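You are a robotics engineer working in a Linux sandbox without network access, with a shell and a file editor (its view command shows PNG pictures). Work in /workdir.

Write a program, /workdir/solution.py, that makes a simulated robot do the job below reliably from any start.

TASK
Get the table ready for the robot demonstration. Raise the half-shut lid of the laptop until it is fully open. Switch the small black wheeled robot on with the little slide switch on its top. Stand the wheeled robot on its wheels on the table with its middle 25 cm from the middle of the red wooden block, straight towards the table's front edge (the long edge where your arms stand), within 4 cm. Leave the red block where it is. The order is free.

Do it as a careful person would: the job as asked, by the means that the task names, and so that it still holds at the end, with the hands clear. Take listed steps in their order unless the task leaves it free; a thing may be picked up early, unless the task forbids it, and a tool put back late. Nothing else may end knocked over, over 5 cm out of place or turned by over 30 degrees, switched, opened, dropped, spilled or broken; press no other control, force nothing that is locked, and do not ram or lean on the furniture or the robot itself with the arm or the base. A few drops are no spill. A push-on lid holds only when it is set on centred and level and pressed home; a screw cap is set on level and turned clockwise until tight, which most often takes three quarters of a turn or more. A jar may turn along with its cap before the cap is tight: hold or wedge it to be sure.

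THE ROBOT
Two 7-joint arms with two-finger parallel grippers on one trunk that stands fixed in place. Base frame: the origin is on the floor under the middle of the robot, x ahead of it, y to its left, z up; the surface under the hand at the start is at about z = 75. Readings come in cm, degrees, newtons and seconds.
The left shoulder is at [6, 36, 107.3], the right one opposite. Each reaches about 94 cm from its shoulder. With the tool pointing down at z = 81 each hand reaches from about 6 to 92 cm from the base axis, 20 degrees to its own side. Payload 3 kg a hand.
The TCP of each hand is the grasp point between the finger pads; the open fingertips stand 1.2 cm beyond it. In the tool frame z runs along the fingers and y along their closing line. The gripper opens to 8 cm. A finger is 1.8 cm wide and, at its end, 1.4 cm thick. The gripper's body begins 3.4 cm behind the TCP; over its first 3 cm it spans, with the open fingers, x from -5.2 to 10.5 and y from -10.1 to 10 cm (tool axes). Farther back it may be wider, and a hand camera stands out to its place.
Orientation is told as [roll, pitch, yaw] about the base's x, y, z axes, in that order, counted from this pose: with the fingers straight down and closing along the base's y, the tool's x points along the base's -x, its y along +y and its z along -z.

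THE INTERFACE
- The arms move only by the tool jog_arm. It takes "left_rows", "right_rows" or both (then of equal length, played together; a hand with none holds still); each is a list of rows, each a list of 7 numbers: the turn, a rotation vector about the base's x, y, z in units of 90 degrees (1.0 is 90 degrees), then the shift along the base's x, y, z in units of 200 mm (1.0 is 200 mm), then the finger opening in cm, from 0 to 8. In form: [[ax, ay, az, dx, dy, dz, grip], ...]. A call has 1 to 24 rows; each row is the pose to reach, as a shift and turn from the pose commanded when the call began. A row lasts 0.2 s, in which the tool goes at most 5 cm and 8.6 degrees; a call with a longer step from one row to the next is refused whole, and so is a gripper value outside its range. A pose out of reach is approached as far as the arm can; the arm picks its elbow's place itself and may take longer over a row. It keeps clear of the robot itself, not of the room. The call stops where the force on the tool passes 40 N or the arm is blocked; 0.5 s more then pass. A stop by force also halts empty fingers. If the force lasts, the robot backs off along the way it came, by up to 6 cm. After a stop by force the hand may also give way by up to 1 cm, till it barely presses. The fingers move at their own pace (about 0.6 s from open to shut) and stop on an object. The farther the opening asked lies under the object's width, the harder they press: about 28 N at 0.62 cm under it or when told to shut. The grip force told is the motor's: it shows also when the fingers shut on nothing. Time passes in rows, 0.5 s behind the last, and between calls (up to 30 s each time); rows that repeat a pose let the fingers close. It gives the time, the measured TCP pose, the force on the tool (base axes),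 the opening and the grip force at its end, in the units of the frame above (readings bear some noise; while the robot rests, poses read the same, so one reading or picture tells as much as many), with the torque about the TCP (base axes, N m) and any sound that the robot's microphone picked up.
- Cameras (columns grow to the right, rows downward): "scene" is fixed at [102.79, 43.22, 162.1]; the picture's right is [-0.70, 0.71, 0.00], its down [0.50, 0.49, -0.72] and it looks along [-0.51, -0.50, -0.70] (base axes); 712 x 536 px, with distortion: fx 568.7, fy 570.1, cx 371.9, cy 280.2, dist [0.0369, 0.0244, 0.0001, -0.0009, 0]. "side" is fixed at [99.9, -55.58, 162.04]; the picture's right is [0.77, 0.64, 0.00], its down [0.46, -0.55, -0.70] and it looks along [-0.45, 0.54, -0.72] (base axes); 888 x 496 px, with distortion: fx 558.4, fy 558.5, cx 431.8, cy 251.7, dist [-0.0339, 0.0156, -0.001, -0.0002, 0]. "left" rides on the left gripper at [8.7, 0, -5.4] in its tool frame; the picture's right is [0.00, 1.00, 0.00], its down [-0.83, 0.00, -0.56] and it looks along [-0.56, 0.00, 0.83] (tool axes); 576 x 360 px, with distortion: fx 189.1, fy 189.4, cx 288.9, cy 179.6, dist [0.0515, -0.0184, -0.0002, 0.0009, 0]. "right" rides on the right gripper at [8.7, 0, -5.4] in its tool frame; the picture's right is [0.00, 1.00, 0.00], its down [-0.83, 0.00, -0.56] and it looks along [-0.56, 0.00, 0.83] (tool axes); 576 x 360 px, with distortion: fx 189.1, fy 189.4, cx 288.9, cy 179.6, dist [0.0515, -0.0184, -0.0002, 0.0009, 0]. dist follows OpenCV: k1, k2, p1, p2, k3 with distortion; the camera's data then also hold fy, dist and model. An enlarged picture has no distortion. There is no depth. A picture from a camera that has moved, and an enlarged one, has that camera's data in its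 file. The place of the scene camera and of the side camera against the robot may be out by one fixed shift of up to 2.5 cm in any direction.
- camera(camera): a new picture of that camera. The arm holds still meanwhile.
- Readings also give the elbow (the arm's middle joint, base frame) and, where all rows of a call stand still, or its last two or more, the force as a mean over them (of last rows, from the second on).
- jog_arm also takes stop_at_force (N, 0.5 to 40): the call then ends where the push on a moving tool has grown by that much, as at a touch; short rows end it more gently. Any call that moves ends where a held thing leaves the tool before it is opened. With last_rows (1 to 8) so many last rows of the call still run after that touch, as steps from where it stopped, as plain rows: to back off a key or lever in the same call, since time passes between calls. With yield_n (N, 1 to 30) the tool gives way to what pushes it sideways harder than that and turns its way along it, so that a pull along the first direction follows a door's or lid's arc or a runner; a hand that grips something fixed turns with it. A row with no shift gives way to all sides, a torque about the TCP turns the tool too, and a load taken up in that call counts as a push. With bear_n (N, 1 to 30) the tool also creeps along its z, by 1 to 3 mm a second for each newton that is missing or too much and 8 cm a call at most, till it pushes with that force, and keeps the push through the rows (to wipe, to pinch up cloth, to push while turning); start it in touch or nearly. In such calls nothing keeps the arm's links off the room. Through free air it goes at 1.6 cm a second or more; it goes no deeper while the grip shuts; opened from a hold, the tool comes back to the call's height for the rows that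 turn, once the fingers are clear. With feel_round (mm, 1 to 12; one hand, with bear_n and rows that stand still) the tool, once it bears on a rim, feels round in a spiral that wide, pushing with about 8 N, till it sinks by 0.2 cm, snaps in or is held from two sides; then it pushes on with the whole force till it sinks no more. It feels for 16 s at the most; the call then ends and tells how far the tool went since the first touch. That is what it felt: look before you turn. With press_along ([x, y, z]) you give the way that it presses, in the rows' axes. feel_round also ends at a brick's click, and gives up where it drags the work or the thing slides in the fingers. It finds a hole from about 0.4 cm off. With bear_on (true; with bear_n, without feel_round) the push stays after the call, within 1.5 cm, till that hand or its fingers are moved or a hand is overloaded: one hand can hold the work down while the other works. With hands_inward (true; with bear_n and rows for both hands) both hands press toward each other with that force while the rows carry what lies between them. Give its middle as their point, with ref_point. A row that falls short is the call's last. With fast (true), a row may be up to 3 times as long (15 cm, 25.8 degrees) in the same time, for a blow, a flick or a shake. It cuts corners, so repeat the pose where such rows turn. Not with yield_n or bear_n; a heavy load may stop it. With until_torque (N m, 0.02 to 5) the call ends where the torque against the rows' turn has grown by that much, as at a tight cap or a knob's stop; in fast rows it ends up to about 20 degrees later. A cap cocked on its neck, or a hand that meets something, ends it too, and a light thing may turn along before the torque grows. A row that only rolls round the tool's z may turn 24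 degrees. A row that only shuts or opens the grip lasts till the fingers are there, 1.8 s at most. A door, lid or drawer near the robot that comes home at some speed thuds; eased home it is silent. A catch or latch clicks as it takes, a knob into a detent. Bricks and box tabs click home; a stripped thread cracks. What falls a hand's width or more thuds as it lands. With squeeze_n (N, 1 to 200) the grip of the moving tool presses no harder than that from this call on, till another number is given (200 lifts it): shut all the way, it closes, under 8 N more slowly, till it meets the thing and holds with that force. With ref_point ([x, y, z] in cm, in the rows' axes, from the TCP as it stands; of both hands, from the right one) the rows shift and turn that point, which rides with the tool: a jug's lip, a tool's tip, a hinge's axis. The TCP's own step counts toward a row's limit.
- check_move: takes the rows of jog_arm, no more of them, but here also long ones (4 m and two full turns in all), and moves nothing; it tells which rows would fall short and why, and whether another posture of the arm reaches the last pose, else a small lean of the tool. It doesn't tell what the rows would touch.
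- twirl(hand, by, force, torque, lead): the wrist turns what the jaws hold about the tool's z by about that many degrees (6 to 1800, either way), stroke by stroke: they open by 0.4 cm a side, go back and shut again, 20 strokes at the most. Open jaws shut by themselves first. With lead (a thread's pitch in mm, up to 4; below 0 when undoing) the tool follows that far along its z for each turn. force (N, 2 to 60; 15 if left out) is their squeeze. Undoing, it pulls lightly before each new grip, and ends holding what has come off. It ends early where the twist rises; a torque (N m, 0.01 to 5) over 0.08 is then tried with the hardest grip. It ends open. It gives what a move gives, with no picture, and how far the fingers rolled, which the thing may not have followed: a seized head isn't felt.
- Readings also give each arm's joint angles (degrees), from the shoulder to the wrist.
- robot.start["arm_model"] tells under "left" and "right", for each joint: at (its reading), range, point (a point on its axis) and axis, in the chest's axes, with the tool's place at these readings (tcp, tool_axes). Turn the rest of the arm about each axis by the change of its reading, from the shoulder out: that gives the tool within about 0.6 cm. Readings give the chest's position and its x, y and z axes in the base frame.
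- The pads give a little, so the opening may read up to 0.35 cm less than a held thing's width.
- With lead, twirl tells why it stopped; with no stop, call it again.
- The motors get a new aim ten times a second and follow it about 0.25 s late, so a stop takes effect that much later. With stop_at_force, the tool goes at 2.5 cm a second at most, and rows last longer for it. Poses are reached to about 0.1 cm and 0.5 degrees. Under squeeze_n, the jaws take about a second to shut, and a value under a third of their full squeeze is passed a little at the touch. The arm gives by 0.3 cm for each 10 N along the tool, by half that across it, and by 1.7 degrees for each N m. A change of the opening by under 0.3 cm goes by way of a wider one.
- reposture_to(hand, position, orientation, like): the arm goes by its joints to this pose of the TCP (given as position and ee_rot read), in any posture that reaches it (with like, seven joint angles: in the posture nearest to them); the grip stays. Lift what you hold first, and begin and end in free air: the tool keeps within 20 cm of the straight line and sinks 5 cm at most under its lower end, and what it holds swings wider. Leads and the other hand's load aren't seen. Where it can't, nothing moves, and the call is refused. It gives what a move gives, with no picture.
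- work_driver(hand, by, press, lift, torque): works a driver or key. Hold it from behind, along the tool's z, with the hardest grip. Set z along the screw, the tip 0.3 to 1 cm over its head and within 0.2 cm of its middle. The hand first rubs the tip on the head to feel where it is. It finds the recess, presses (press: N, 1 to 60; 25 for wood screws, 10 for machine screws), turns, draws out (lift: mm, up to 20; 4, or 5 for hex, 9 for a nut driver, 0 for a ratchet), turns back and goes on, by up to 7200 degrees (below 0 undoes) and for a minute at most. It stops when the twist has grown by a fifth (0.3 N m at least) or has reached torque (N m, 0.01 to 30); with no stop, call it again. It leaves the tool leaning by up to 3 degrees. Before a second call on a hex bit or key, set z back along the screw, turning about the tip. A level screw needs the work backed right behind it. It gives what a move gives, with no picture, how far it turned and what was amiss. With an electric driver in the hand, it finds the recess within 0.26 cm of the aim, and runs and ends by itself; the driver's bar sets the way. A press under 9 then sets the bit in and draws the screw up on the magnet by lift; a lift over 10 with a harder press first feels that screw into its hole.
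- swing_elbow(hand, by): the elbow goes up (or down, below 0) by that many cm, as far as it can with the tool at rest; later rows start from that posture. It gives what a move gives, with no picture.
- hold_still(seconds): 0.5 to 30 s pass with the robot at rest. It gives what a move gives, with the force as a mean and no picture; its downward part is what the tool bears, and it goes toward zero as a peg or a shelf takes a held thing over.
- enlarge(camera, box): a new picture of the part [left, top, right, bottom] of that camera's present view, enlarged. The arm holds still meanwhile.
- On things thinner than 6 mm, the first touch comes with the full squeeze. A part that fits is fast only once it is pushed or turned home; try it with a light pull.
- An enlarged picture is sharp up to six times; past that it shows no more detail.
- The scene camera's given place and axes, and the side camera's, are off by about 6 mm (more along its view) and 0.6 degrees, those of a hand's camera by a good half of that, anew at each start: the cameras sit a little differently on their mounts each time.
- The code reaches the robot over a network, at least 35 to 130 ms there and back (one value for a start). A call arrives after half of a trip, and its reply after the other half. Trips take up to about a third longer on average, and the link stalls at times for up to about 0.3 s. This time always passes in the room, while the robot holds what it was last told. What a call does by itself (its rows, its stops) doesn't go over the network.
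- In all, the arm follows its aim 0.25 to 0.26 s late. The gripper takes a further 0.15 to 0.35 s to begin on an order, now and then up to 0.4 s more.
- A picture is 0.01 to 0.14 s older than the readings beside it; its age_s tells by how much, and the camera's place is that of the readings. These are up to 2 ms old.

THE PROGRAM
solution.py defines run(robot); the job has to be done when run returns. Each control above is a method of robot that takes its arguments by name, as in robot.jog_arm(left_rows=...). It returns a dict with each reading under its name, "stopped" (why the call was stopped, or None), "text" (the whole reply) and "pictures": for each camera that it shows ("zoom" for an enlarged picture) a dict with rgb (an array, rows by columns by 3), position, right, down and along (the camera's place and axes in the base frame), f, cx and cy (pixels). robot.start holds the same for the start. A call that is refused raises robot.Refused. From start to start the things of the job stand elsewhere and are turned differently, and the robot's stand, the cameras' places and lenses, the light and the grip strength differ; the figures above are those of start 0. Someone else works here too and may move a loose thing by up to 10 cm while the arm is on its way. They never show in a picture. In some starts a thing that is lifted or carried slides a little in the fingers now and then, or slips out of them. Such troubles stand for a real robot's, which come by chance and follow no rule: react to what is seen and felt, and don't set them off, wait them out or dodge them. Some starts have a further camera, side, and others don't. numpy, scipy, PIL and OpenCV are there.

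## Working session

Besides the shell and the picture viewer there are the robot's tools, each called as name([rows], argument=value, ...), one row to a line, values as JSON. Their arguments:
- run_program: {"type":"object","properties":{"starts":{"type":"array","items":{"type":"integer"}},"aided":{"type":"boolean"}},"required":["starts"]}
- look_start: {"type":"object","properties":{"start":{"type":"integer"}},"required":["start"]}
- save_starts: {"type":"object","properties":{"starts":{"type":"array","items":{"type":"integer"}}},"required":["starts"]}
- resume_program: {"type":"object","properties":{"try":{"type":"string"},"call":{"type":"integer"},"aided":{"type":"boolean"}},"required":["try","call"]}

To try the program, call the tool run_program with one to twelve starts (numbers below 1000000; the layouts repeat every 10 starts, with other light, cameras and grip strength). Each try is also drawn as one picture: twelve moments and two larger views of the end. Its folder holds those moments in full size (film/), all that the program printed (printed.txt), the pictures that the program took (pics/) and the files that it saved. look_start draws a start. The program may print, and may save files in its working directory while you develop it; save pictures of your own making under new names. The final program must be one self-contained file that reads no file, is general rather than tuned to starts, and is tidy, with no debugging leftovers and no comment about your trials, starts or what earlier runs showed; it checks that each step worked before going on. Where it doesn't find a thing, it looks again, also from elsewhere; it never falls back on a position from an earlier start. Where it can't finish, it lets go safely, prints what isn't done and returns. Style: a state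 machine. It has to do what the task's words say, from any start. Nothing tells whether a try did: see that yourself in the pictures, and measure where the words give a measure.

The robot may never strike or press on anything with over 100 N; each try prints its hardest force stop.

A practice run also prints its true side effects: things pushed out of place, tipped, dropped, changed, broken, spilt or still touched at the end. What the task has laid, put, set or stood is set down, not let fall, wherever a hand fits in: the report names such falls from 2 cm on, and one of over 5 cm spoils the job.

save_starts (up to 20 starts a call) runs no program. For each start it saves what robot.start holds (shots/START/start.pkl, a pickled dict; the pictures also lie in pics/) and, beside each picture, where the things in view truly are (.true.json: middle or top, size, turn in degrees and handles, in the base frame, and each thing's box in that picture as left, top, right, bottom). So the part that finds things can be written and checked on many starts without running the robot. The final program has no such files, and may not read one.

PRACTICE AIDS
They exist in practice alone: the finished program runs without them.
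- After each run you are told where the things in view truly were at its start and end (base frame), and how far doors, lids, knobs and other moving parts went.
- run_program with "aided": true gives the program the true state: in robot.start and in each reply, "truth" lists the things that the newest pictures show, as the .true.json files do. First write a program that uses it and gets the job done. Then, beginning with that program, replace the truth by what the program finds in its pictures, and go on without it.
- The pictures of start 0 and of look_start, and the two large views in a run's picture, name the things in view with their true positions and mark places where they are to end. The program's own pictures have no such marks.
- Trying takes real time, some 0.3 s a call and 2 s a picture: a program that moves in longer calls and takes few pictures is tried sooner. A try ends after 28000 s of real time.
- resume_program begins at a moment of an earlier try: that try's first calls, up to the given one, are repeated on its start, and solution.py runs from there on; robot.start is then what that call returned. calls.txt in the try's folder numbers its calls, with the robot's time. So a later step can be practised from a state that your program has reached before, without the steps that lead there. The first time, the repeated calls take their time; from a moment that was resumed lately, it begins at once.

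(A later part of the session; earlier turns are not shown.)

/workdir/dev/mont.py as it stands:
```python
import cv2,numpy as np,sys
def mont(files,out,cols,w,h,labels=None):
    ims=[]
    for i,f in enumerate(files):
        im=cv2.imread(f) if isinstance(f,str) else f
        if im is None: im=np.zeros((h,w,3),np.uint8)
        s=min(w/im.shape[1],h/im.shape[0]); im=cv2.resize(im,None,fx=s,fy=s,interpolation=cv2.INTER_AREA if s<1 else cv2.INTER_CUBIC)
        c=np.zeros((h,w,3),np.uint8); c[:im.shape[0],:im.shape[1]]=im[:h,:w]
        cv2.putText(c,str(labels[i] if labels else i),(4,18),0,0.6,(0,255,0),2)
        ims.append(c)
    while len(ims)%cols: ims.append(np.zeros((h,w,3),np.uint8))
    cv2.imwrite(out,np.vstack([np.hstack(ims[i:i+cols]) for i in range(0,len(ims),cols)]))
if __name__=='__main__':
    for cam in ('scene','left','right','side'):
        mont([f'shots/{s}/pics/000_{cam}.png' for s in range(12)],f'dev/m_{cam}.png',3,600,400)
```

View /workdir/dev/m_scene.png

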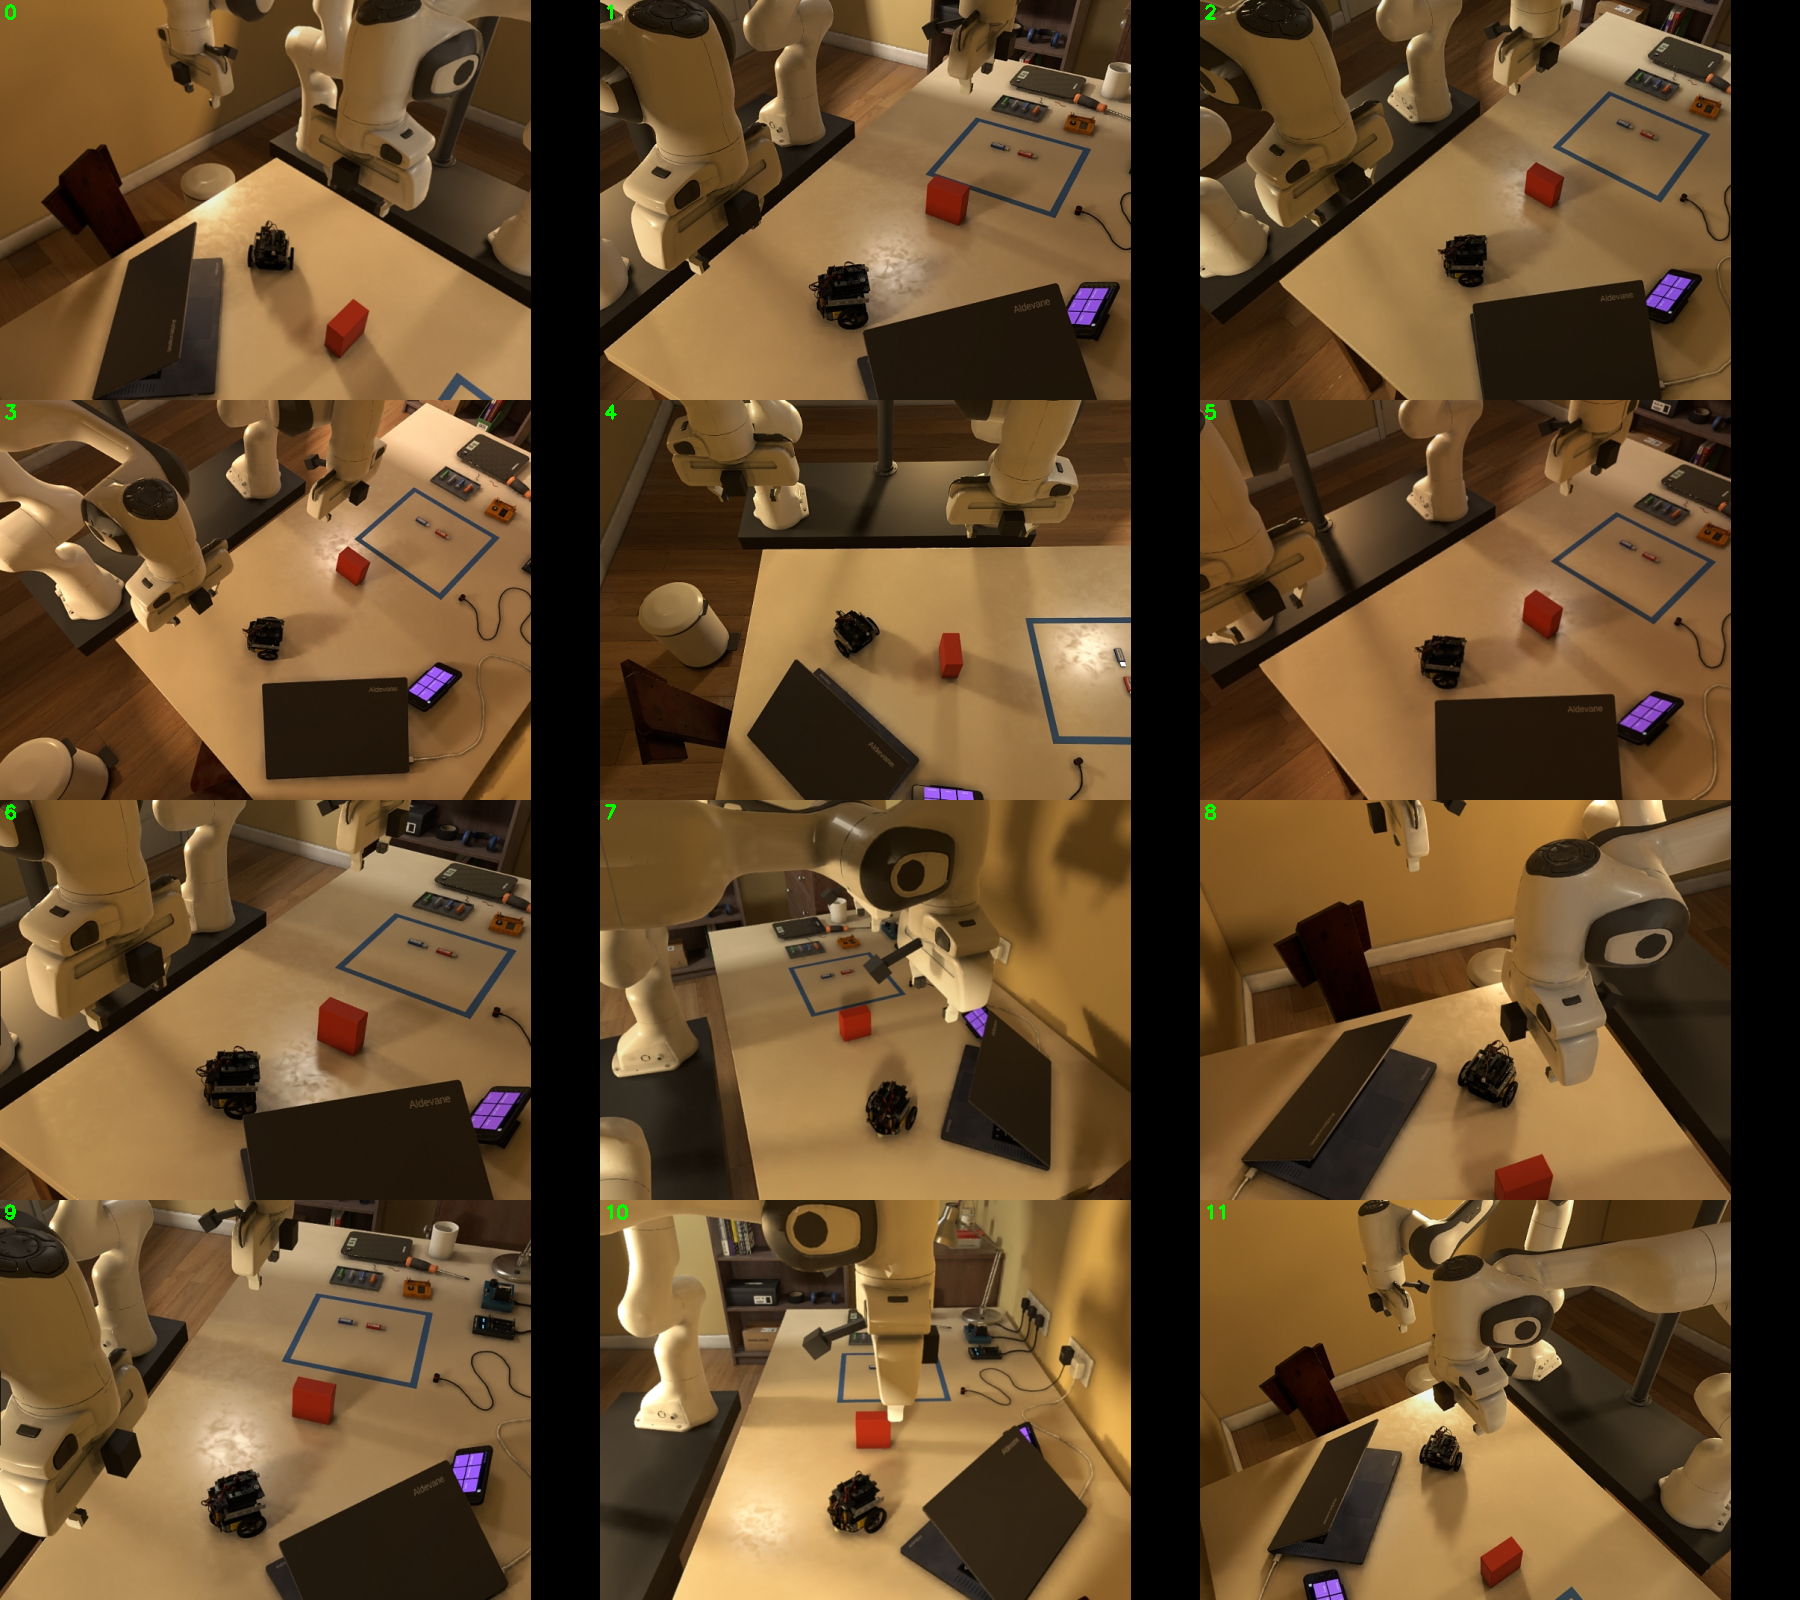

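View /workdir/dev/m_right.png

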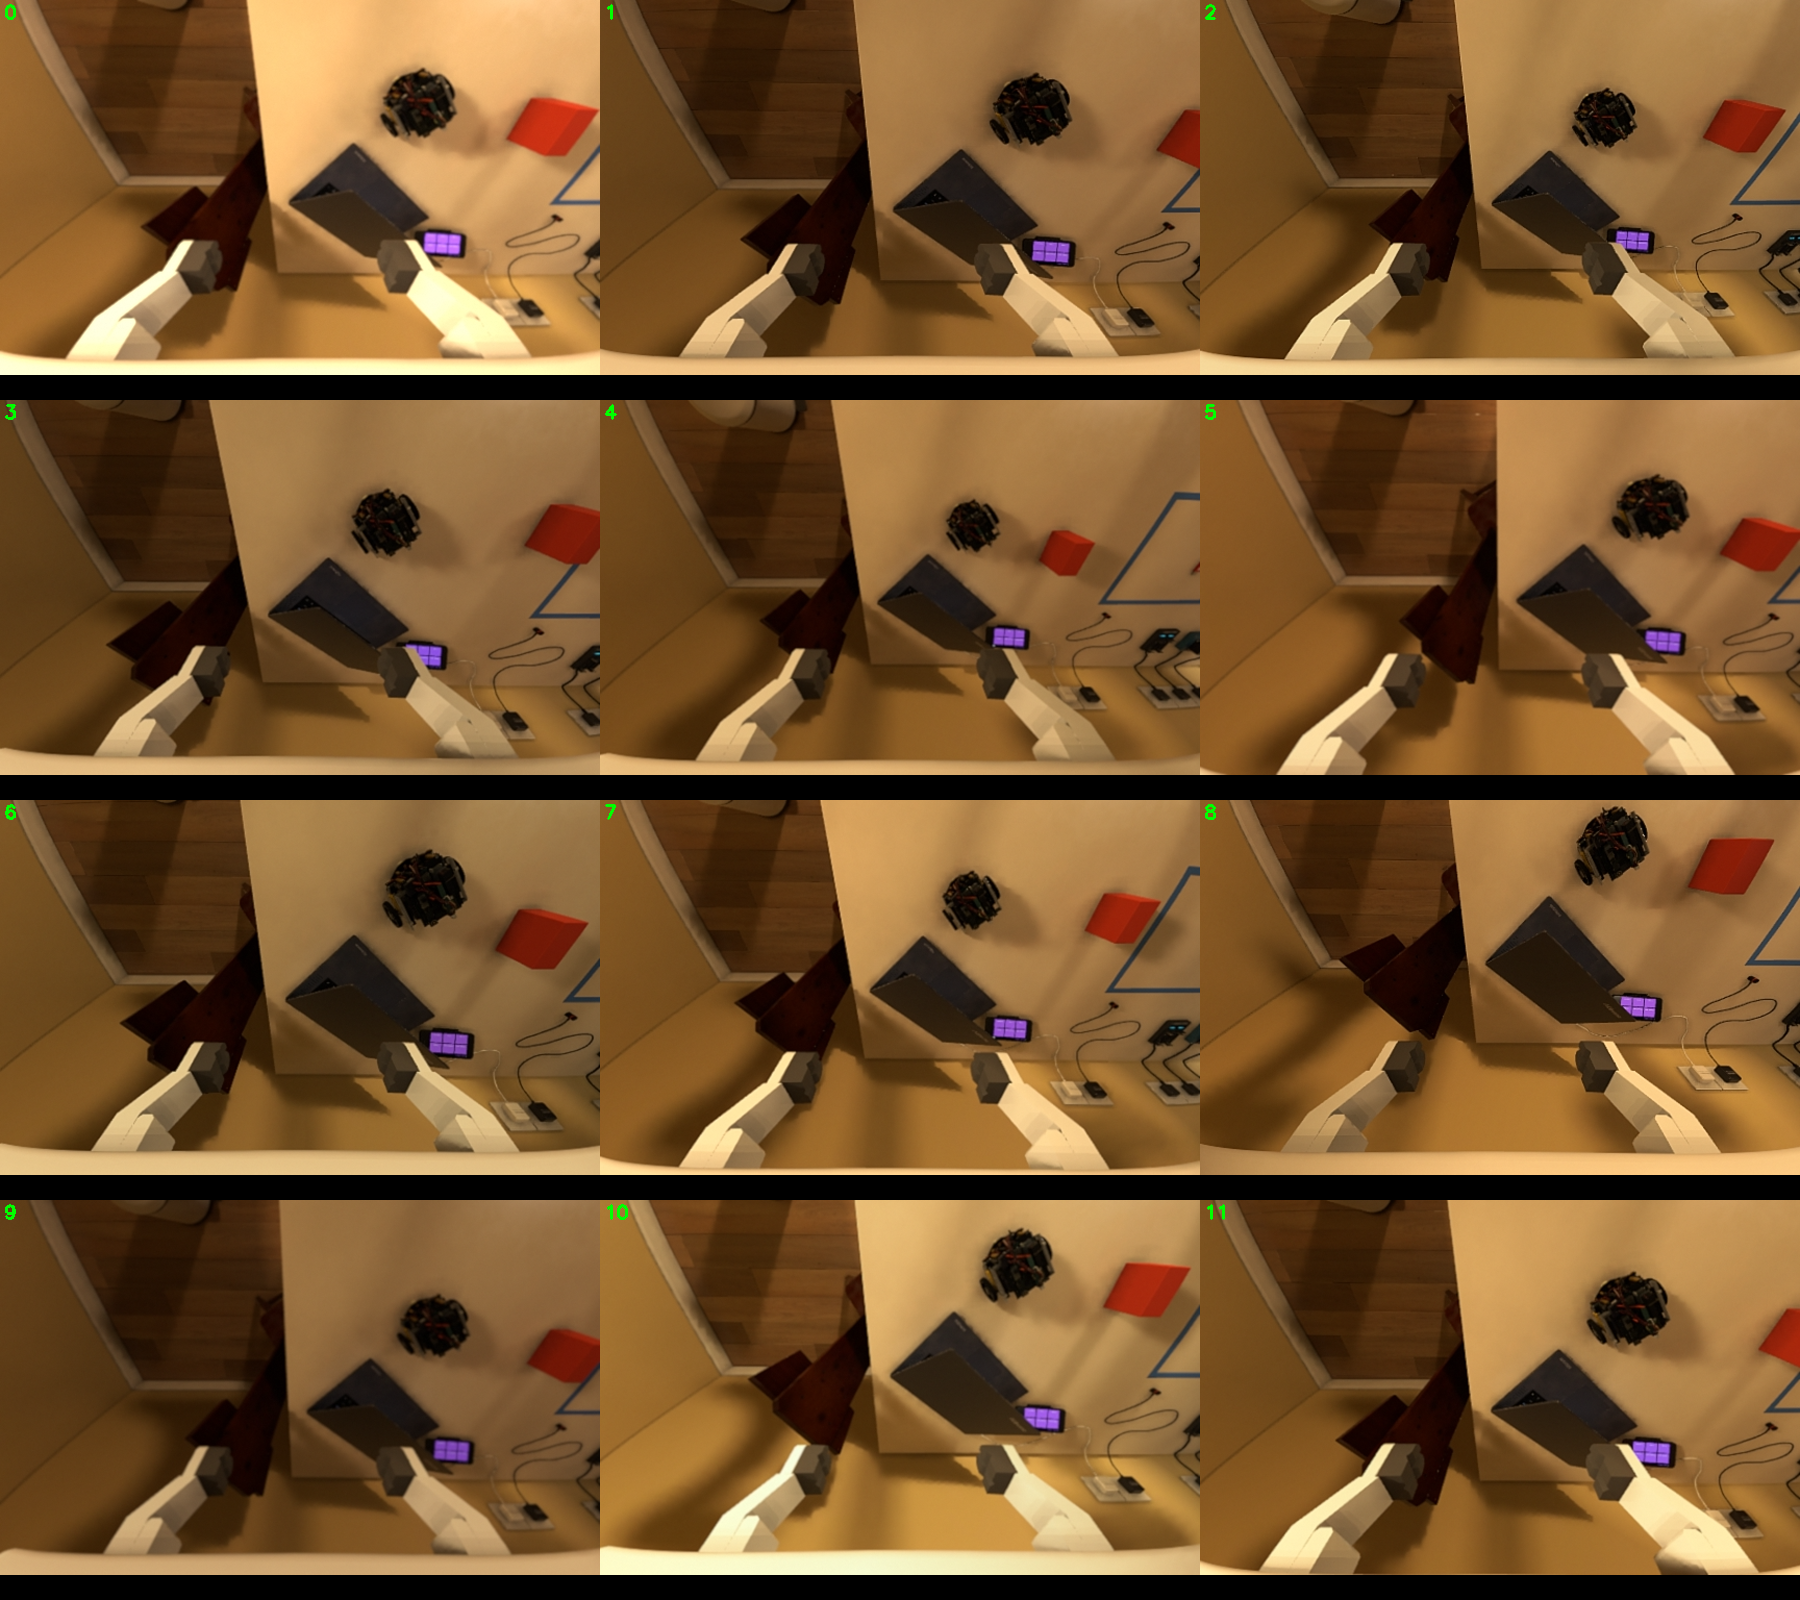

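```bash
cd /workdir; cat > dev/base.py <<'E'
import numpy as np, cv2, pickle
from scipy.spatial.transform import Rotation as Rot
R0=np.diag([-1.,1.,-1.])
def rot_of(rpy): return Rot.from_euler('xyz',rpy,degrees=True).as_matrix()@R0
def rpy_of(R): return Rot.from_matrix(R@R0).as_euler('xyz',degrees=True)
def Rz(a): return Rot.from_euler('z',a,degrees=True).as_matrix()
def Rax(ax,a): return Rot.from_rotvec(np.asarray(ax,float)/np.linalg.norm(ax)*np.radians(a)).as_matrix()
CAM_P=np.array([8.7,0,-5.4]); CAM_A=np.array([-0.5617,0,0.8273])
class Bot:
    def __init__(s,robot):
        s.r=robot; s.last=robot.start; s.n=0
        s.grip={h:8.0 for h in('left','right')}
    def pose(s,h): return np.array(s.last[h+'_position'],float),rot_of(s.last[h+'_ee_rot'])
    def upd(s,o):
        if 'left_position' in o: s.last=o
        return o
    def rows(s,h,way,step=4.0,turn=7.5,grip=None):
        p0,Q0=s.pose(h); g=s.grip[h] if grip is None else grip
        out=[]; p,Q=p0,Q0
        for (p1,Q1) in way:
            p1=np.asarray(p1,float)
            rv=Rot.from_matrix(Q1@Q.T).as_rotvec()
            n=int(max(1,np.ceil(np.linalg.norm(p1-p)/step),np.ceil(np.degrees(np.linalg.norm(rv))/turn)))
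            for i in range(1,n+1):
                out.append((p+(p1-p)*i/n,Rot.from_rotvec(rv*i/n).as_matrix()@Q))
            p,Q=p1,Q1
        return out
    def enc(s,h,poses,g):
        p0,Q0=s.pose(h)
        return [[*map(float,Rot.from_matrix(Q@Q0.T).as_rotvec()/(np.pi/2)),*map(float,(p-p0)/20),float(g)] for p,Q in poses]
    def go(s,h,way,step=4.0,turn=7.5,grip=None,**kw):
        if grip is not None: s.grip[h]=grip
        poses=s.rows(h,way,step,turn)
        for i in range(0,len(poses),24):
            o=s.upd(s.r.jog_arm(**{h+'_rows':s.enc(h,poses[i:i+24],s.grip[h])},**kw))
            if o['stopped']: print('STOP',o['stopped']); break
        return o
    def move(s,h,p,Q,**kw): return s.go(h,[(p,Q)],**kw)
    def check(s,h,way):
        poses=s.rows(h,way,1000,1000)
        return s.r.check_move(**{h+'_rows':s.enc(h,poses,s.grip[h])})
    def look_pose(s,target,dist,yaw,tilt):
        # camera looks at target from dist; tilt = camera's angle from straight down (towards heading yaw)
        Q=Rz(yaw)@Rax([0,1,0],34.17-tilt)@R0
        cam=np.asarray(target,float)-dist*(Q@CAM_A)
        return cam-Q@CAM_P,Q
    def save(s,name,pic):
        pickle.dump(pic,open(name+'.pkl','wb'))
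def project(pic,P):
    P=np.atleast_2d(np.asarray(P,float))-pic['position']
    x=P@pic['right'];y=P@pic['down'];z=P@pic['along']
    x=x/z;y=y/z
    d=pic.get('dist')
    if d is not None:
        r2=x*x+y*y;k=1+d[0]*r2+d[1]*r2**2+d[4]*r2**3
        x,y=x*k+2*d[2]*x*y+d[3]*(r2+2*x*x),y*k+d[2]*(r2+2*y*y)+2*d[3]*x*y
    return np.c_[pic['f']*x+pic['cx'],pic.get('fy',pic['f'])*y+pic['cy']]
E
cat > dev/e1.py <<'E'
def run(robot):
    b=Bot(robot)
    C=np.array([54,-9.7,83.]) 
    h='right'
    def shot(name):
        o=robot.camera(camera=h); pic=o['pictures'][h]; b.save(name+'_full',pic)
        uv=project(pic,C)[0]; z=(C-pic['position'])@pic['along']; w=pic['f']*9/z
        o=robot.enlarge(camera=h,box=[int(uv[0]-w),int(uv[1]-w),int(uv[0]+w),int(uv[1]+w)])
        z=o['pictures']['zoom']; print(name,{k:(v if k!='rgb' else v.shape) for k,v in z.items()}); print(o['text']); b.save(name,z)
    for i,(yaw,tilt,d) in enumerate([(40,0,24),(40,35,24),(40,65,28),(-50,35,24),(-50,0,24),(100,35,24),(130,55,26)]):
        p,Q=b.look_pose(C,d,yaw,tilt)
        print(b.check(h,[(p,Q)])['text'])
        o=b.move(h,p,Q); print(p,rpy_of(Q),o['text'],list(o.keys()),list(o.get('pictures',{}).keys()))
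        shot(f'v{i}')
E
cat dev/base.py dev/e1.py > solution.py
```

```text
(no output)
```

run_program(starts=[0], aided=true)

```text
start 0: the program ran to its end; ended at 19 s after 28 calls; force stops 0; side effects: none; picture: runs/002_start0/film.png
truly, at the start (base frame, cm): laptop lid middle [85.7, -15.3, 83.4], turned to 35.0 degrees (shut 0.0, open 105.0); wheeled robot middle [54.0, -9.7, 81.4], turned -140.0 degrees; table middle [69.5, 40.0, 37.5], turned -90.0 degrees; obstacle block middle [58.8, 18.3, 79.5], turned 0.0 degrees; right robot wheel middle [58.8, -12.5, 77.9], turned to -0.0 degrees (shut 0.0, open 360.0); left robot wheel middle [52.1, -4.4, 77.9], turned to -0.0 degrees (shut 0.0, open 360.0); right arrow key middle [75.7, -23.5, 76.2], slid to -0.0 (shut 0.0, open 0.2)
truly, at the end (base frame, cm): laptop lid middle [85.7, -15.3, 83.4], turned to 35.0 degrees (shut 0.0, open 105.0); robot power switch middle [55.1, -11.2, 84.6], slid to 0.0 (shut 0.0, open 0.7); wheeled robot middle [54.0, -9.7, 81.4], turned -140.0 degrees; table middle [69.5, 40.0, 37.5], turned -90.0 degrees; right robot wheel middle [58.8, -12.5, 77.9], turned to -0.0 degrees (shut 0.0, open 360.0); left robot wheel middle [52.1, -4.4, 77.9], turned to -0.0 degrees (shut 0.0, open 360.0); right arrow key middle [75.7, -23.5, 76.2], slid to -0.0 (shut 0.0, open 0.2); down arrow key middle [77.0, -22.1, 76.2], slid to -0.0 (shut 0.0, open 0.2); up arrow key middle [78.3, -20.7, 76.2], slid to -0.0 (shut 0.0, open 0.2); second shift key middle [77.9, -23.9, 76.2], slid to -0.0 (shut 0.0, open 0.2); left arrow key middle [79.5, -19.3, 76.2], slid to -0.0 (shut 0.0, open 0.2); slash key middle [80.0, -21.6, 76.2], slid to -0.0 (shut 0.0,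 open 0.2); enter key middle [79.0, -25.6, 76.2], slid to -0.0 (shut 0.0, open 0.2); menu key middle [80.8, -17.9, 76.2], slid to -0.0 (shut 0.0, open 0.2); full stop key middle [81.3, -20.2, 76.2], slid to -0.0 (shut 0.0, open 0.2); quote key middle [80.7, -23.6, 76.2], slid to -0.0 (shut 0.0, open 0.2)
truly, parts that move: laptop lid turns from 0 (shut) to 105 (open) degrees: 35 at the start, 35 to 35 on the way, 35 at the end; right robot wheel turns from 0 (shut) to 360 (open) degrees: -0 at the start, -0 to -0 on the way, -0 at the end; left robot wheel turns from 0 (shut) to 360 (open) degrees: -0 at the start, -0 to -0 on the way, -0 at the end; right arrow key slides from 0 (shut) to 2 (open) mm: -0 at the start, -0 to -0 on the way, -0 at the end; trackpad slides from 0 (shut) to 1 (open) mm: -0 at the start, -0 to -0 on the way, -0 at the end; down arrow key slides from 0 (shut) to 2 (open) mm: -0 at the start, -0 to -0 on the way, -0 at the end; up arrow key slides from 0 (shut) to 2 (open) mm: -0 at the start, -0 to -0 on the way, -0 at the end; left arrow key slides from 0 (shut) to 2 (open) mm: -0 at the start, -0 to -0 on the way, -0 at the end
ight joints allow a turn about the tool's z of: [230.0, -130.0]
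chest position: [0.01, -0.0, 107.31]
chest axes: [[1.0, 0.0, -0.0001], [0.0, 1.0, 0.0], [0.0001, 0.0, 1.0]] ['stopped', 'text', 'clock', 'left_position', 'left_ee_rot', 'left_contact_force', 'left_torque', 'left_finger_gap', 'left_gripper_force', 'left_joint angles', 'left_elbow', 'right_position', 'right_ee_rot', 'right_contact_force', 'right_torque', 'right_finger_gap', 'right_gripper_force', 'right_joint angles', 'right_elbow', "right joints allow a turn about the tool's z of", 'chest position', 'chest axes', 'truth', 'pictures'] []
v5 {'position': array([ 56.01, -23.25, 102.79]), 'right': array([-0.9854, -0.1699, -0.0022]), 'down': array([-0.1405,  0.8073,  0.5733]), 'along': array([-0.0956,  0.5652, -0.8194]), 'f': 481.4, 'cx': 295.2, 'cy': 183.0, 'age_s': 0.028, 'rgb': (358, 576, 3)}
2.55 times; it has an f, cx and cy of its own
every row is in reach
[ 61.2293589  -18.31561444  95.95734507] [  0.   -20.83 130.  ] clock: 18.5
left_position: [58.67, 15.67, 117.17]
left_ee_rot: [0.0, 0.0, 0.0]
left_contact_force: [0.3, -0.8, -0.2]
left_torque: [-0.01, -0.02, -0.03]
left_finger_gap: 8.03
left_gripper_force: 0.0
left_joint angles: [16.5, 0.3, 4.6, 103.3, 0.0, 76.4, 21.1]
left_elbow: [13.79, 32.81, 138.73]
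right_position: [61.11, -18.44, 95.83]
right_ee_rot: [-0.2, -21.1, 130.1]
right_contact_force: [0.2, 0.2, 0.2]
right_torque: [0.0, -0.02, -0.01]
right_finger_gap: 8.0
right_gripper_force: 0.0
right_joint angles: [-130.0, -23.2, 138.6, 109.9, 36.1, 68.6, -138.9]
right_elbow: [21.9, -25.66, 133.75]
right joints allow a turn about the tool's z of: [270.0, -70.0]
chest position: [-0.01, -0.0, 107.31]
chest axes: [[1.0, 0.0, 0.0001], [0.0, 1.0, 0.0], [-0.0001, 0.0, 1.0]] ['stopped', 'text', 'clock', 'left_position', 'left_ee_rot', 'left_contact_force', 'left_torque', 'left_finger_gap', 'left_gripper_force', 'left_joint angles', 'left_elbow', 'right_position', 'right_ee_rot', 'right_contact_force', 'right_torque', 'right_finger_gap', 'right_gripper_force', 'right_joint angles', 'right_elbow', "right joints allow a turn about the tool's z of", 'chest position', 'chest axes', 'truth', 'pictures'] []
v6 {'position': array([ 67.55, -26.06,  97.78]), 'right': array([-0.766 , -0.6428, -0.0036]), 'down': array([-0.3673,  0.4332,  0.8231]), 'along': array([-0.5275,  0.6319, -0.5679]), 'f': 521.3, 'cx': 291.9, 'cy': 182.1, 'age_s': 0.045, 'rgb': (358, 576, 3)}
2.76 times; it has an f, cx and cy of its own
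```

```bash
cd /workdir; ls runs runs/002_start0 runs/002_start0/*/; cat runs/002_start0/calls.txt; head -60 runs/002_start0/printed.txt; ls
```

```text
runs:
002_start0

runs/002_start0:
calls.txt
film
film.png
pics
printed.txt
solution.py
v0.pkl
v0_full.pkl
v1.pkl
v1_full.pkl
v2.pkl
v2_full.pkl
v3.pkl
v3_full.pkl
v4.pkl
v4_full.pkl
v5.pkl
v5_full.pkl
v6.pkl
v6_full.pkl

runs/002_start0/film/:
00_0s.png
01_0s.png
02_5s.png
03_5s.png
04_5s.png
05_12s.png
06_12s.png
07_17s.png
08_17s.png
09_17s.png
10_19s.png
11_19s.png

runs/002_start0/pics/:
000_left.json
000_left.png
000_right.json
000_right.png
000_scene.json
000_scene.png
000_side.json
000_side.png
003_right.json
003_right.png
004_zoom.json
004_zoom.png
008_right.json
008_right.png
009_zoom.json
009_zoom.png
012_right.json
012_right.png
013_zoom.json
013_zoom.png
016_right.json
016_right.png
017_zoom.json
017_zoom.png
021_right.json
021_right.png
022_zoom.json
022_zoom.png
025_right.json
025_right.png
027_zoom.json
027_zoom.png
030_right.json
030_right.png
031_zoom.json
031_zoom.png
1 0.1 s check_move
2 3.3 s jog_arm
3 3.4 s camera
4 3.4 s enlarge
5 3.5 s check_move
6 5.3 s jog_arm
7 5.3 s camera
8 5.4 s enlarge
9 5.4 s check_move
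10 6.8 s jog_arm
11 6.8 s camera
12 6.8 s enlarge
13 6.9 s check_move
14 10.1 s jog_arm
15 10.1 s camera
16 10.1 s enlarge
17 10.2 s check_move
18 11.9 s jog_arm
19 11.9 s camera
20 12.0 s enlarge
21 12.0 s check_move
22 16.9 s jog_arm
23 16.9 s camera
24 16.9 s enlarge
25 17.0 s check_move
26 18.5 s jog_arm
27 18.6 s camera
28 18.6 s enlarge
every row is in reach
[57.18923705 -7.02391236 97.64500521] [-3.18055468e-15  3.41700000e+01  4.00000000e+01] clock: 3.3
left_position: [58.65, 15.66, 117.21]
left_ee_rot: [0.0, 0.0, 0.0]
left_contact_force: [0.0, -1.1, 1.2]
left_torque: [0.03, -0.03, 0.01]
left_finger_gap: 8.03
left_gripper_force: 0.0
left_joint angles: [16.5, 0.2, 4.6, 103.3, 0.0, 76.4, 21.1]
left_elbow: [14.1, 33.12, 138.86]
right_position: [57.06, -6.73, 97.58]
right_ee_rot: [-0.3, 34.4, 40.0]
right_contact_force: [0.4, -0.3, -0.9]
right_torque: [0.02, -0.03, -0.02]
right_finger_gap: 8.0
right_gripper_force: 0.1
right_joint angles: [-3.1, 46.2, 50.4, 78.7, -30.6, 105.5, 9.4]
right_elbow: [32.89, -31.16, 125.52]
right joints allow a turn about the tool's z of: [0.0, -230.0]
chest position: [-0.02, -0.0, 107.31]
chest axes: [[1.0, 0.0001, 0.0002], [-0.0001, 1.0, 0.0], [-0.0002, 0.0, 1.0]] ['stopped', 'text', 'clock', 'left_position', 'left_ee_rot', 'left_contact_force', 'left_torque', 'left_finger_gap', 'left_gripper_force', 'left_joint angles', 'left_elbow', 'right_position', 'right_ee_rot', 'right_contact_force', 'right_torque', 'right_finger_gap', 'right_gripper_force', 'right_joint angles', 'right_elbow', "right joints allow a turn about the tool's z of", 'chest position', 'chest axes', 'truth', 'pictures'] []
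v0 {'position': array([ 53.94,  -9.35, 106.89]), 'right': array([-0.6458,  0.7636, -0.0029]), 'down': array([ 0.7635,  0.6458, -0.0021]), 'along': array([ 3.0e-04, -3.6e-03, -1.0e+00]), 'f': 481.4, 'cx': 295.2, 'cy': 183.0, 'age_s': 0.047, 'rgb': (358, 576, 3)}
2.55 times; it has an f, cx and cy of its own
every row is in reach
[ 50.17767383 -12.90731248  97.38442995] [-3.18055468e-15 -8.30000000e-01  4.00000000e+01] clock: 5.3
left_position: [58.66, 15.63, 117.16]
left_ee_rot: [0.0, 0.0, 0.0]
left_contact_force: [-1.4, -1.1, -1.1]
left_torque: [-0.01, -0.05, -0.03]
left_finger_gap: 8.03
left_gripper_force: 0.1
left_joint angles: [16.5, 0.3, 4.6, 103.3, 0.0, 76.4, 21.1]
left_elbow: [14.1, 33.12, 138.86]
right_position: [50.32, -13.16, 97.33]
right_ee_rot: [0.4, -1.0, 40.0]
right_contact_force: [-0.5, -0.7, 0.3]
right_torque: [0.0, -0.03, -0.01]
right_finger_gap: 8.0
right_gripper_force: 0.1
right_joint angles: [-69.6, 8.2, 97.0, 135.5, -10.8, 45.1, -5.0]
right_elbow: [14.92, -36.46, 138.6]
right joints allow a turn about the tool's z of: [130.0, -240.0]
chest position: [-0.02, -0.02, 107.31]
chest axes: [[1.0, -0.0001, 0.0002], [0.0001, 1.0, 0.0002], [-0.0002, -0.0002, 1.0]] ['stopped', 'text', 'clock', 'left_position', 'left_ee_rot', 'left_contact_force', 'left_torque', 'left_finger_gap', 'left_gripper_force', 'left_joint angles', 'left_elbow', 'right_position', 'right_ee_rot', 'right_contact_force', 'right_torque', 'right_finger_gap', 'right_gripper_force', 'right_joint angles', 'right_elbow', "right joints allow a turn about the tool's z of", 'chest position', 'chest axes', 'truth', 'pictures'] []
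v1 {'position': array([ 43.68, -18.73, 102.61]), 'right': array([-0.6442,  0.7648,  0.0073]), 'down': array([0.6279, 0.5233, 0.5762]), 'along': array([ 0.4367,  0.3758, -0.8173]), 'f': 481.4, 'cx': 287.8, 'cy': 183.0, 'age_s': 0.023, 'rgb': (358, 576, 3)}
2.55 times; it has an f, cx and cy of its own
every row is in reach
[ 42.40311043 -19.43094576  94.65254977] [  0.   -30.83  40.  ] clock: 6.8
left_position: [58.69, 15.64, 117.16]
left_ee_rot: [0.0, 0.0, 0.0]
left_contact_force: [-0.4, -0.1, -0.8]
left_torque: [0.01, 0.02, 0.01]
left_finger_gap: 8.03
left_gripper_force: 0.0
left_joint angles: [16.5, 0.3, 4.6, 103.3, 0.0, 76.5, 21.1]
left_elbow: [13.91, 33.15, 138.85]
right_position: [42.36, -19.45, 94.79]
right_ee_rot: [0.0, -31.0, 39.7]
right_contact_force: [0.3, 0.2, -1.3]
right_torque: [0.0, 0.03, 0.01]
dev
pics
runs
shots
solution.py
start0
```

```bash
cd /workdir; cat > dev/zm.py <<'E'
import sys,pickle,cv2,numpy as np,glob
sys.path.insert(0,'dev')
from mont import mont
def gam(rgb,g=0.55): return (255*(rgb[...,::-1]/255.)**g).astype(np.uint8)
if __name__=='__main__':
    out=sys.argv[1]; cols=int(sys.argv[2]); w=int(sys.argv[3]); fs=sys.argv[4:]
    ims=[gam(pickle.load(open(f,'rb'))['rgb']) if f.endswith('pkl') else gam(cv2.imread(f)[...,::-1]) for f in fs]
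    mont(ims,out,cols,w,int(w*ims[0].shape[0]/ims[0].shape[1]),[f.split('/')[-1][:-4] for f in fs])
E
python3 dev/zm.py dev/a.png 2 900 runs/002_start0/v?.pkl
```

```text
(no output)
```

View /workdir/dev/a.png

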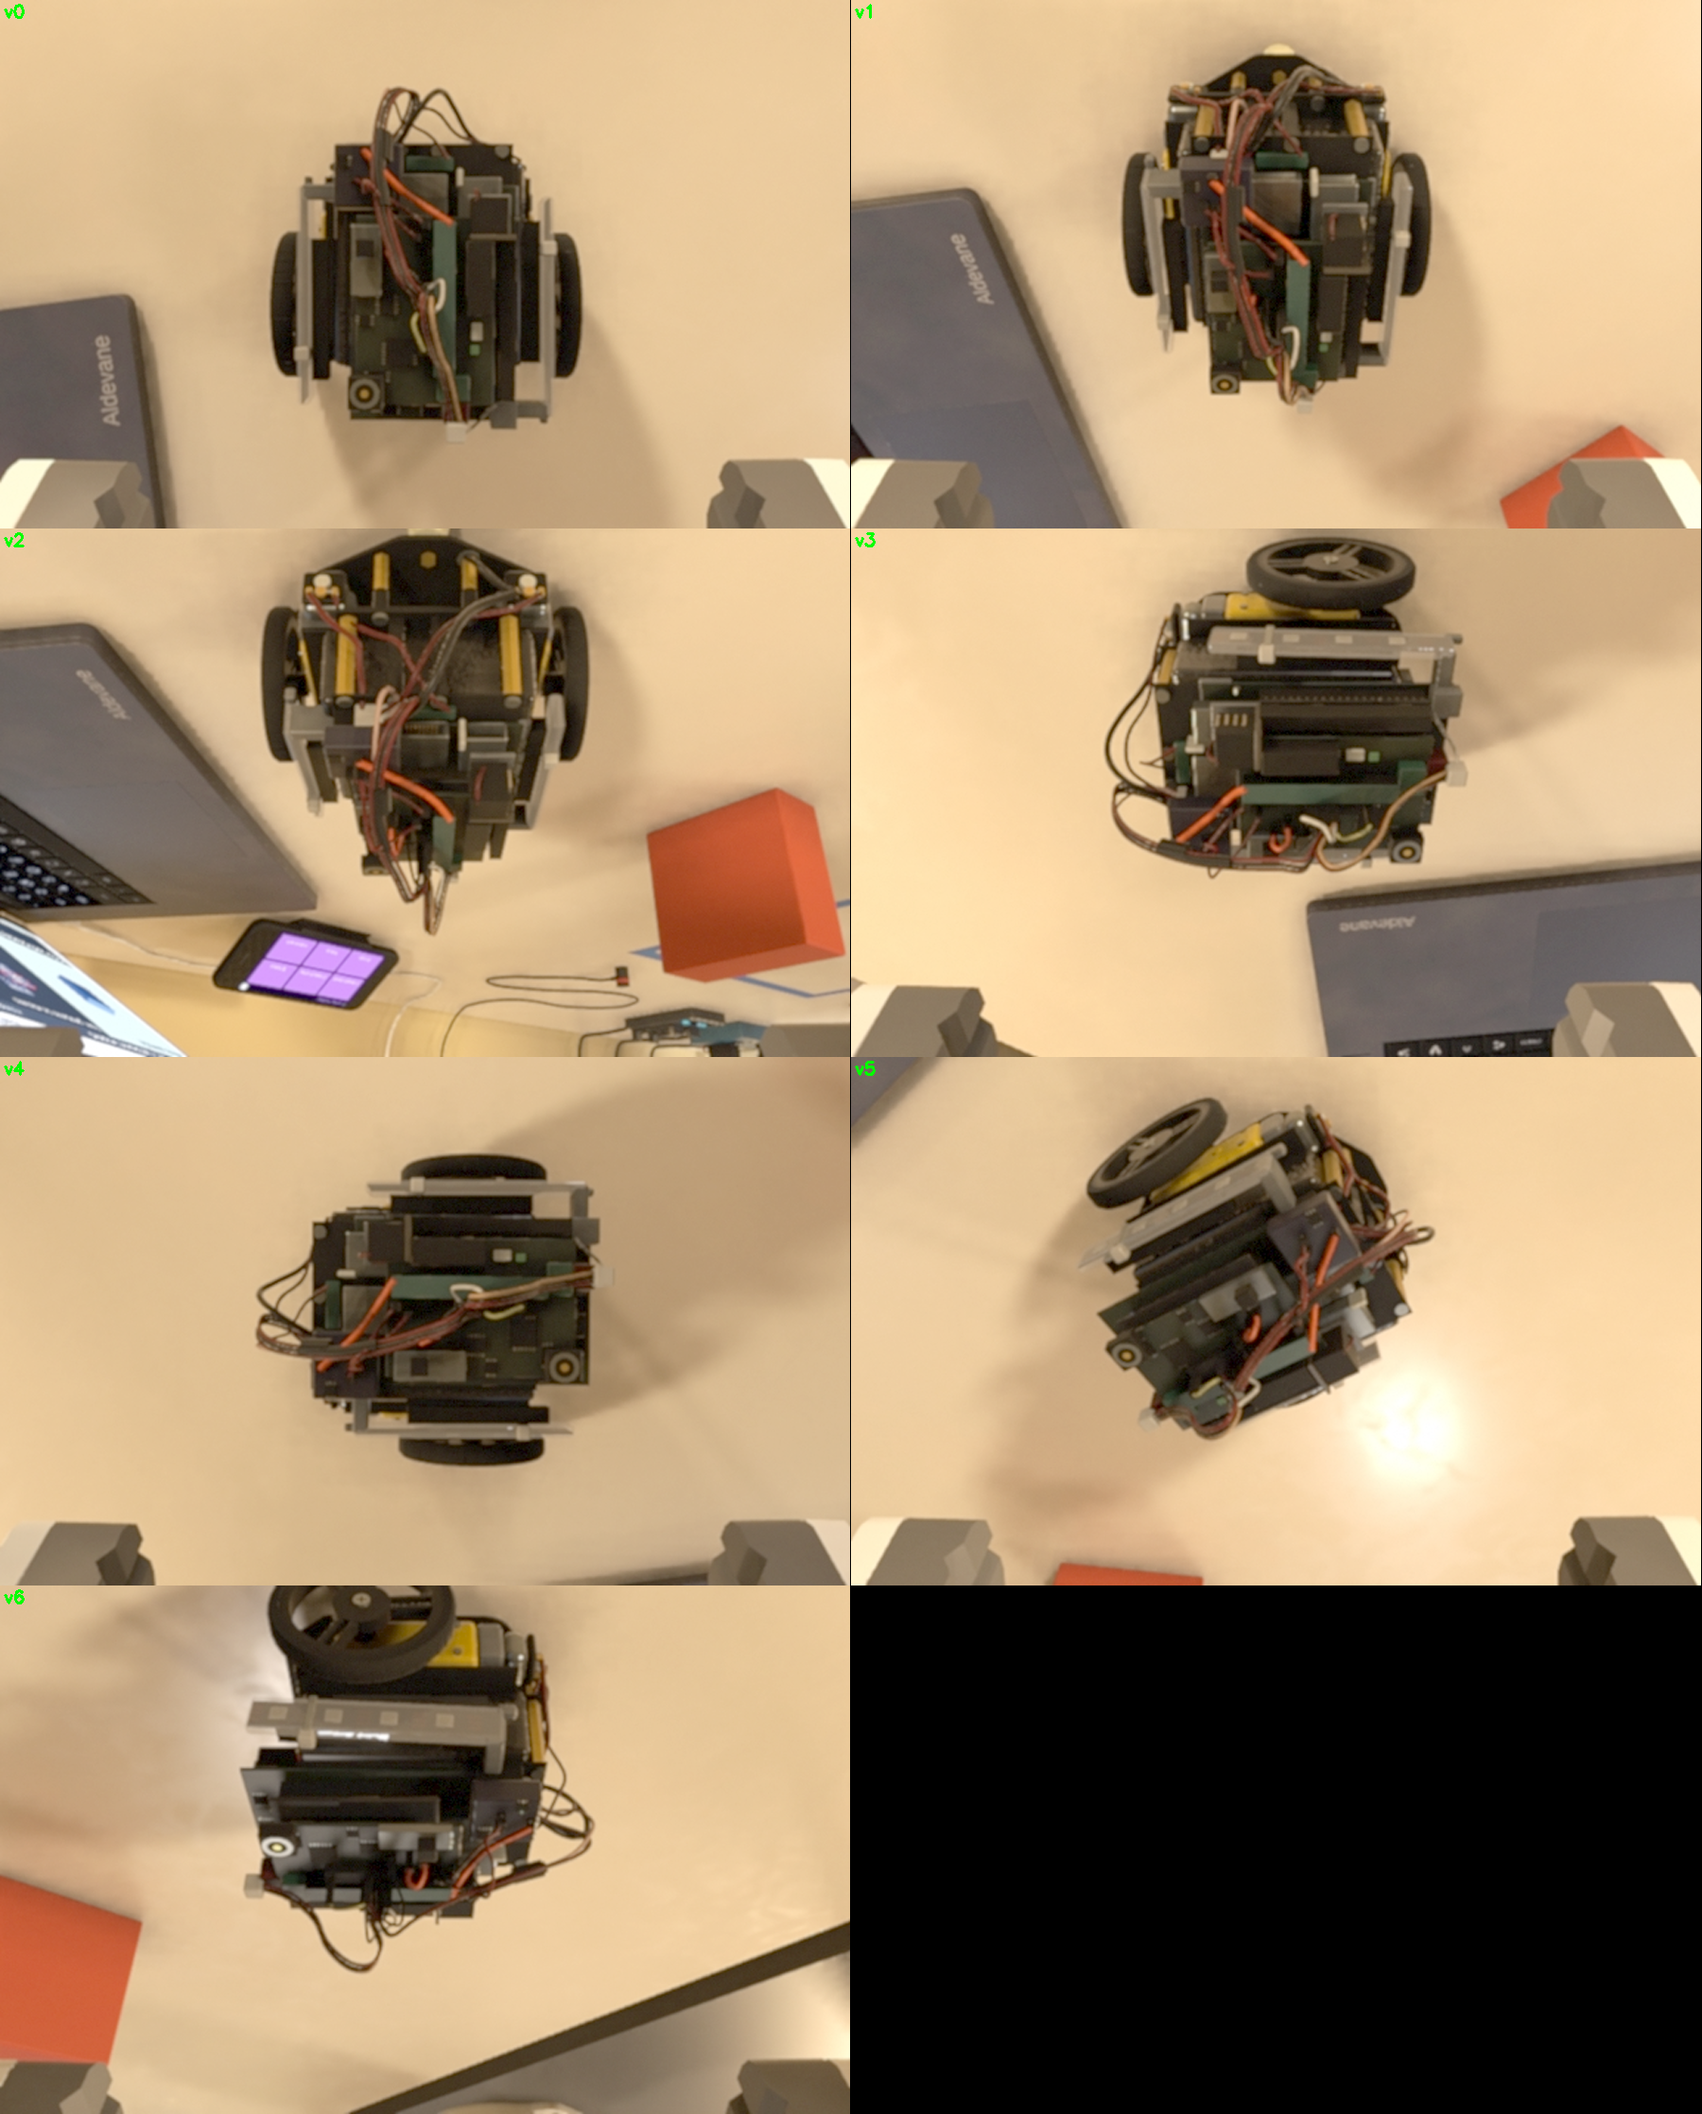

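```bash
cd /workdir; cat > dev/e2.py <<'E'
def run(robot):
    b=Bot(robot)
    C=np.array([54,-9.7,83.]) ; S=np.array([55.3,-11.0,84.6])
    h='right'
    def shot(name,C,half):
        pic=robot.camera(camera=h)['pictures'][h]
        uv=project(pic,C)[0]; z=(C-pic['position'])@pic['along']; w=pic['f']*half/z
        o=robot.enlarge(camera=h,box=[int(uv[0]-w*1.6),int(uv[1]-w),int(uv[0]+w*1.6),int(uv[1]+w)])
        z=o['pictures']['zoom']; print(name,o['text']); b.save(name,z)
    for i,(yaw,tilt,d) in enumerate([(40,0,17),(40,25,17),(40,55,19),(85,45,18),(130,20,17),(130,50,18),(130,70,19),(0,40,18),(-50,20,17),(-50,55,19),(-50,72,20)]):
        p,Q=b.look_pose(C+[0,0,0.5],d,yaw,tilt)
        p0,Q0=b.pose(h)
        o=b.go(h,[(p0+[0,0,4],Q0),(p+[0,0,4],Q),(p,Q)]); print(p,rpy_of(Q),o['right_position'],o['right_ee_rot'])
        robot.hold_still(seconds=0.5)
        shot(f'v{i:02d}',C+[0,0,-1],6)
        shot(f's{i:02d}',S,2.6)
E
cat dev/base.py dev/e2.py > solution.py
```

```text
(no output)
```

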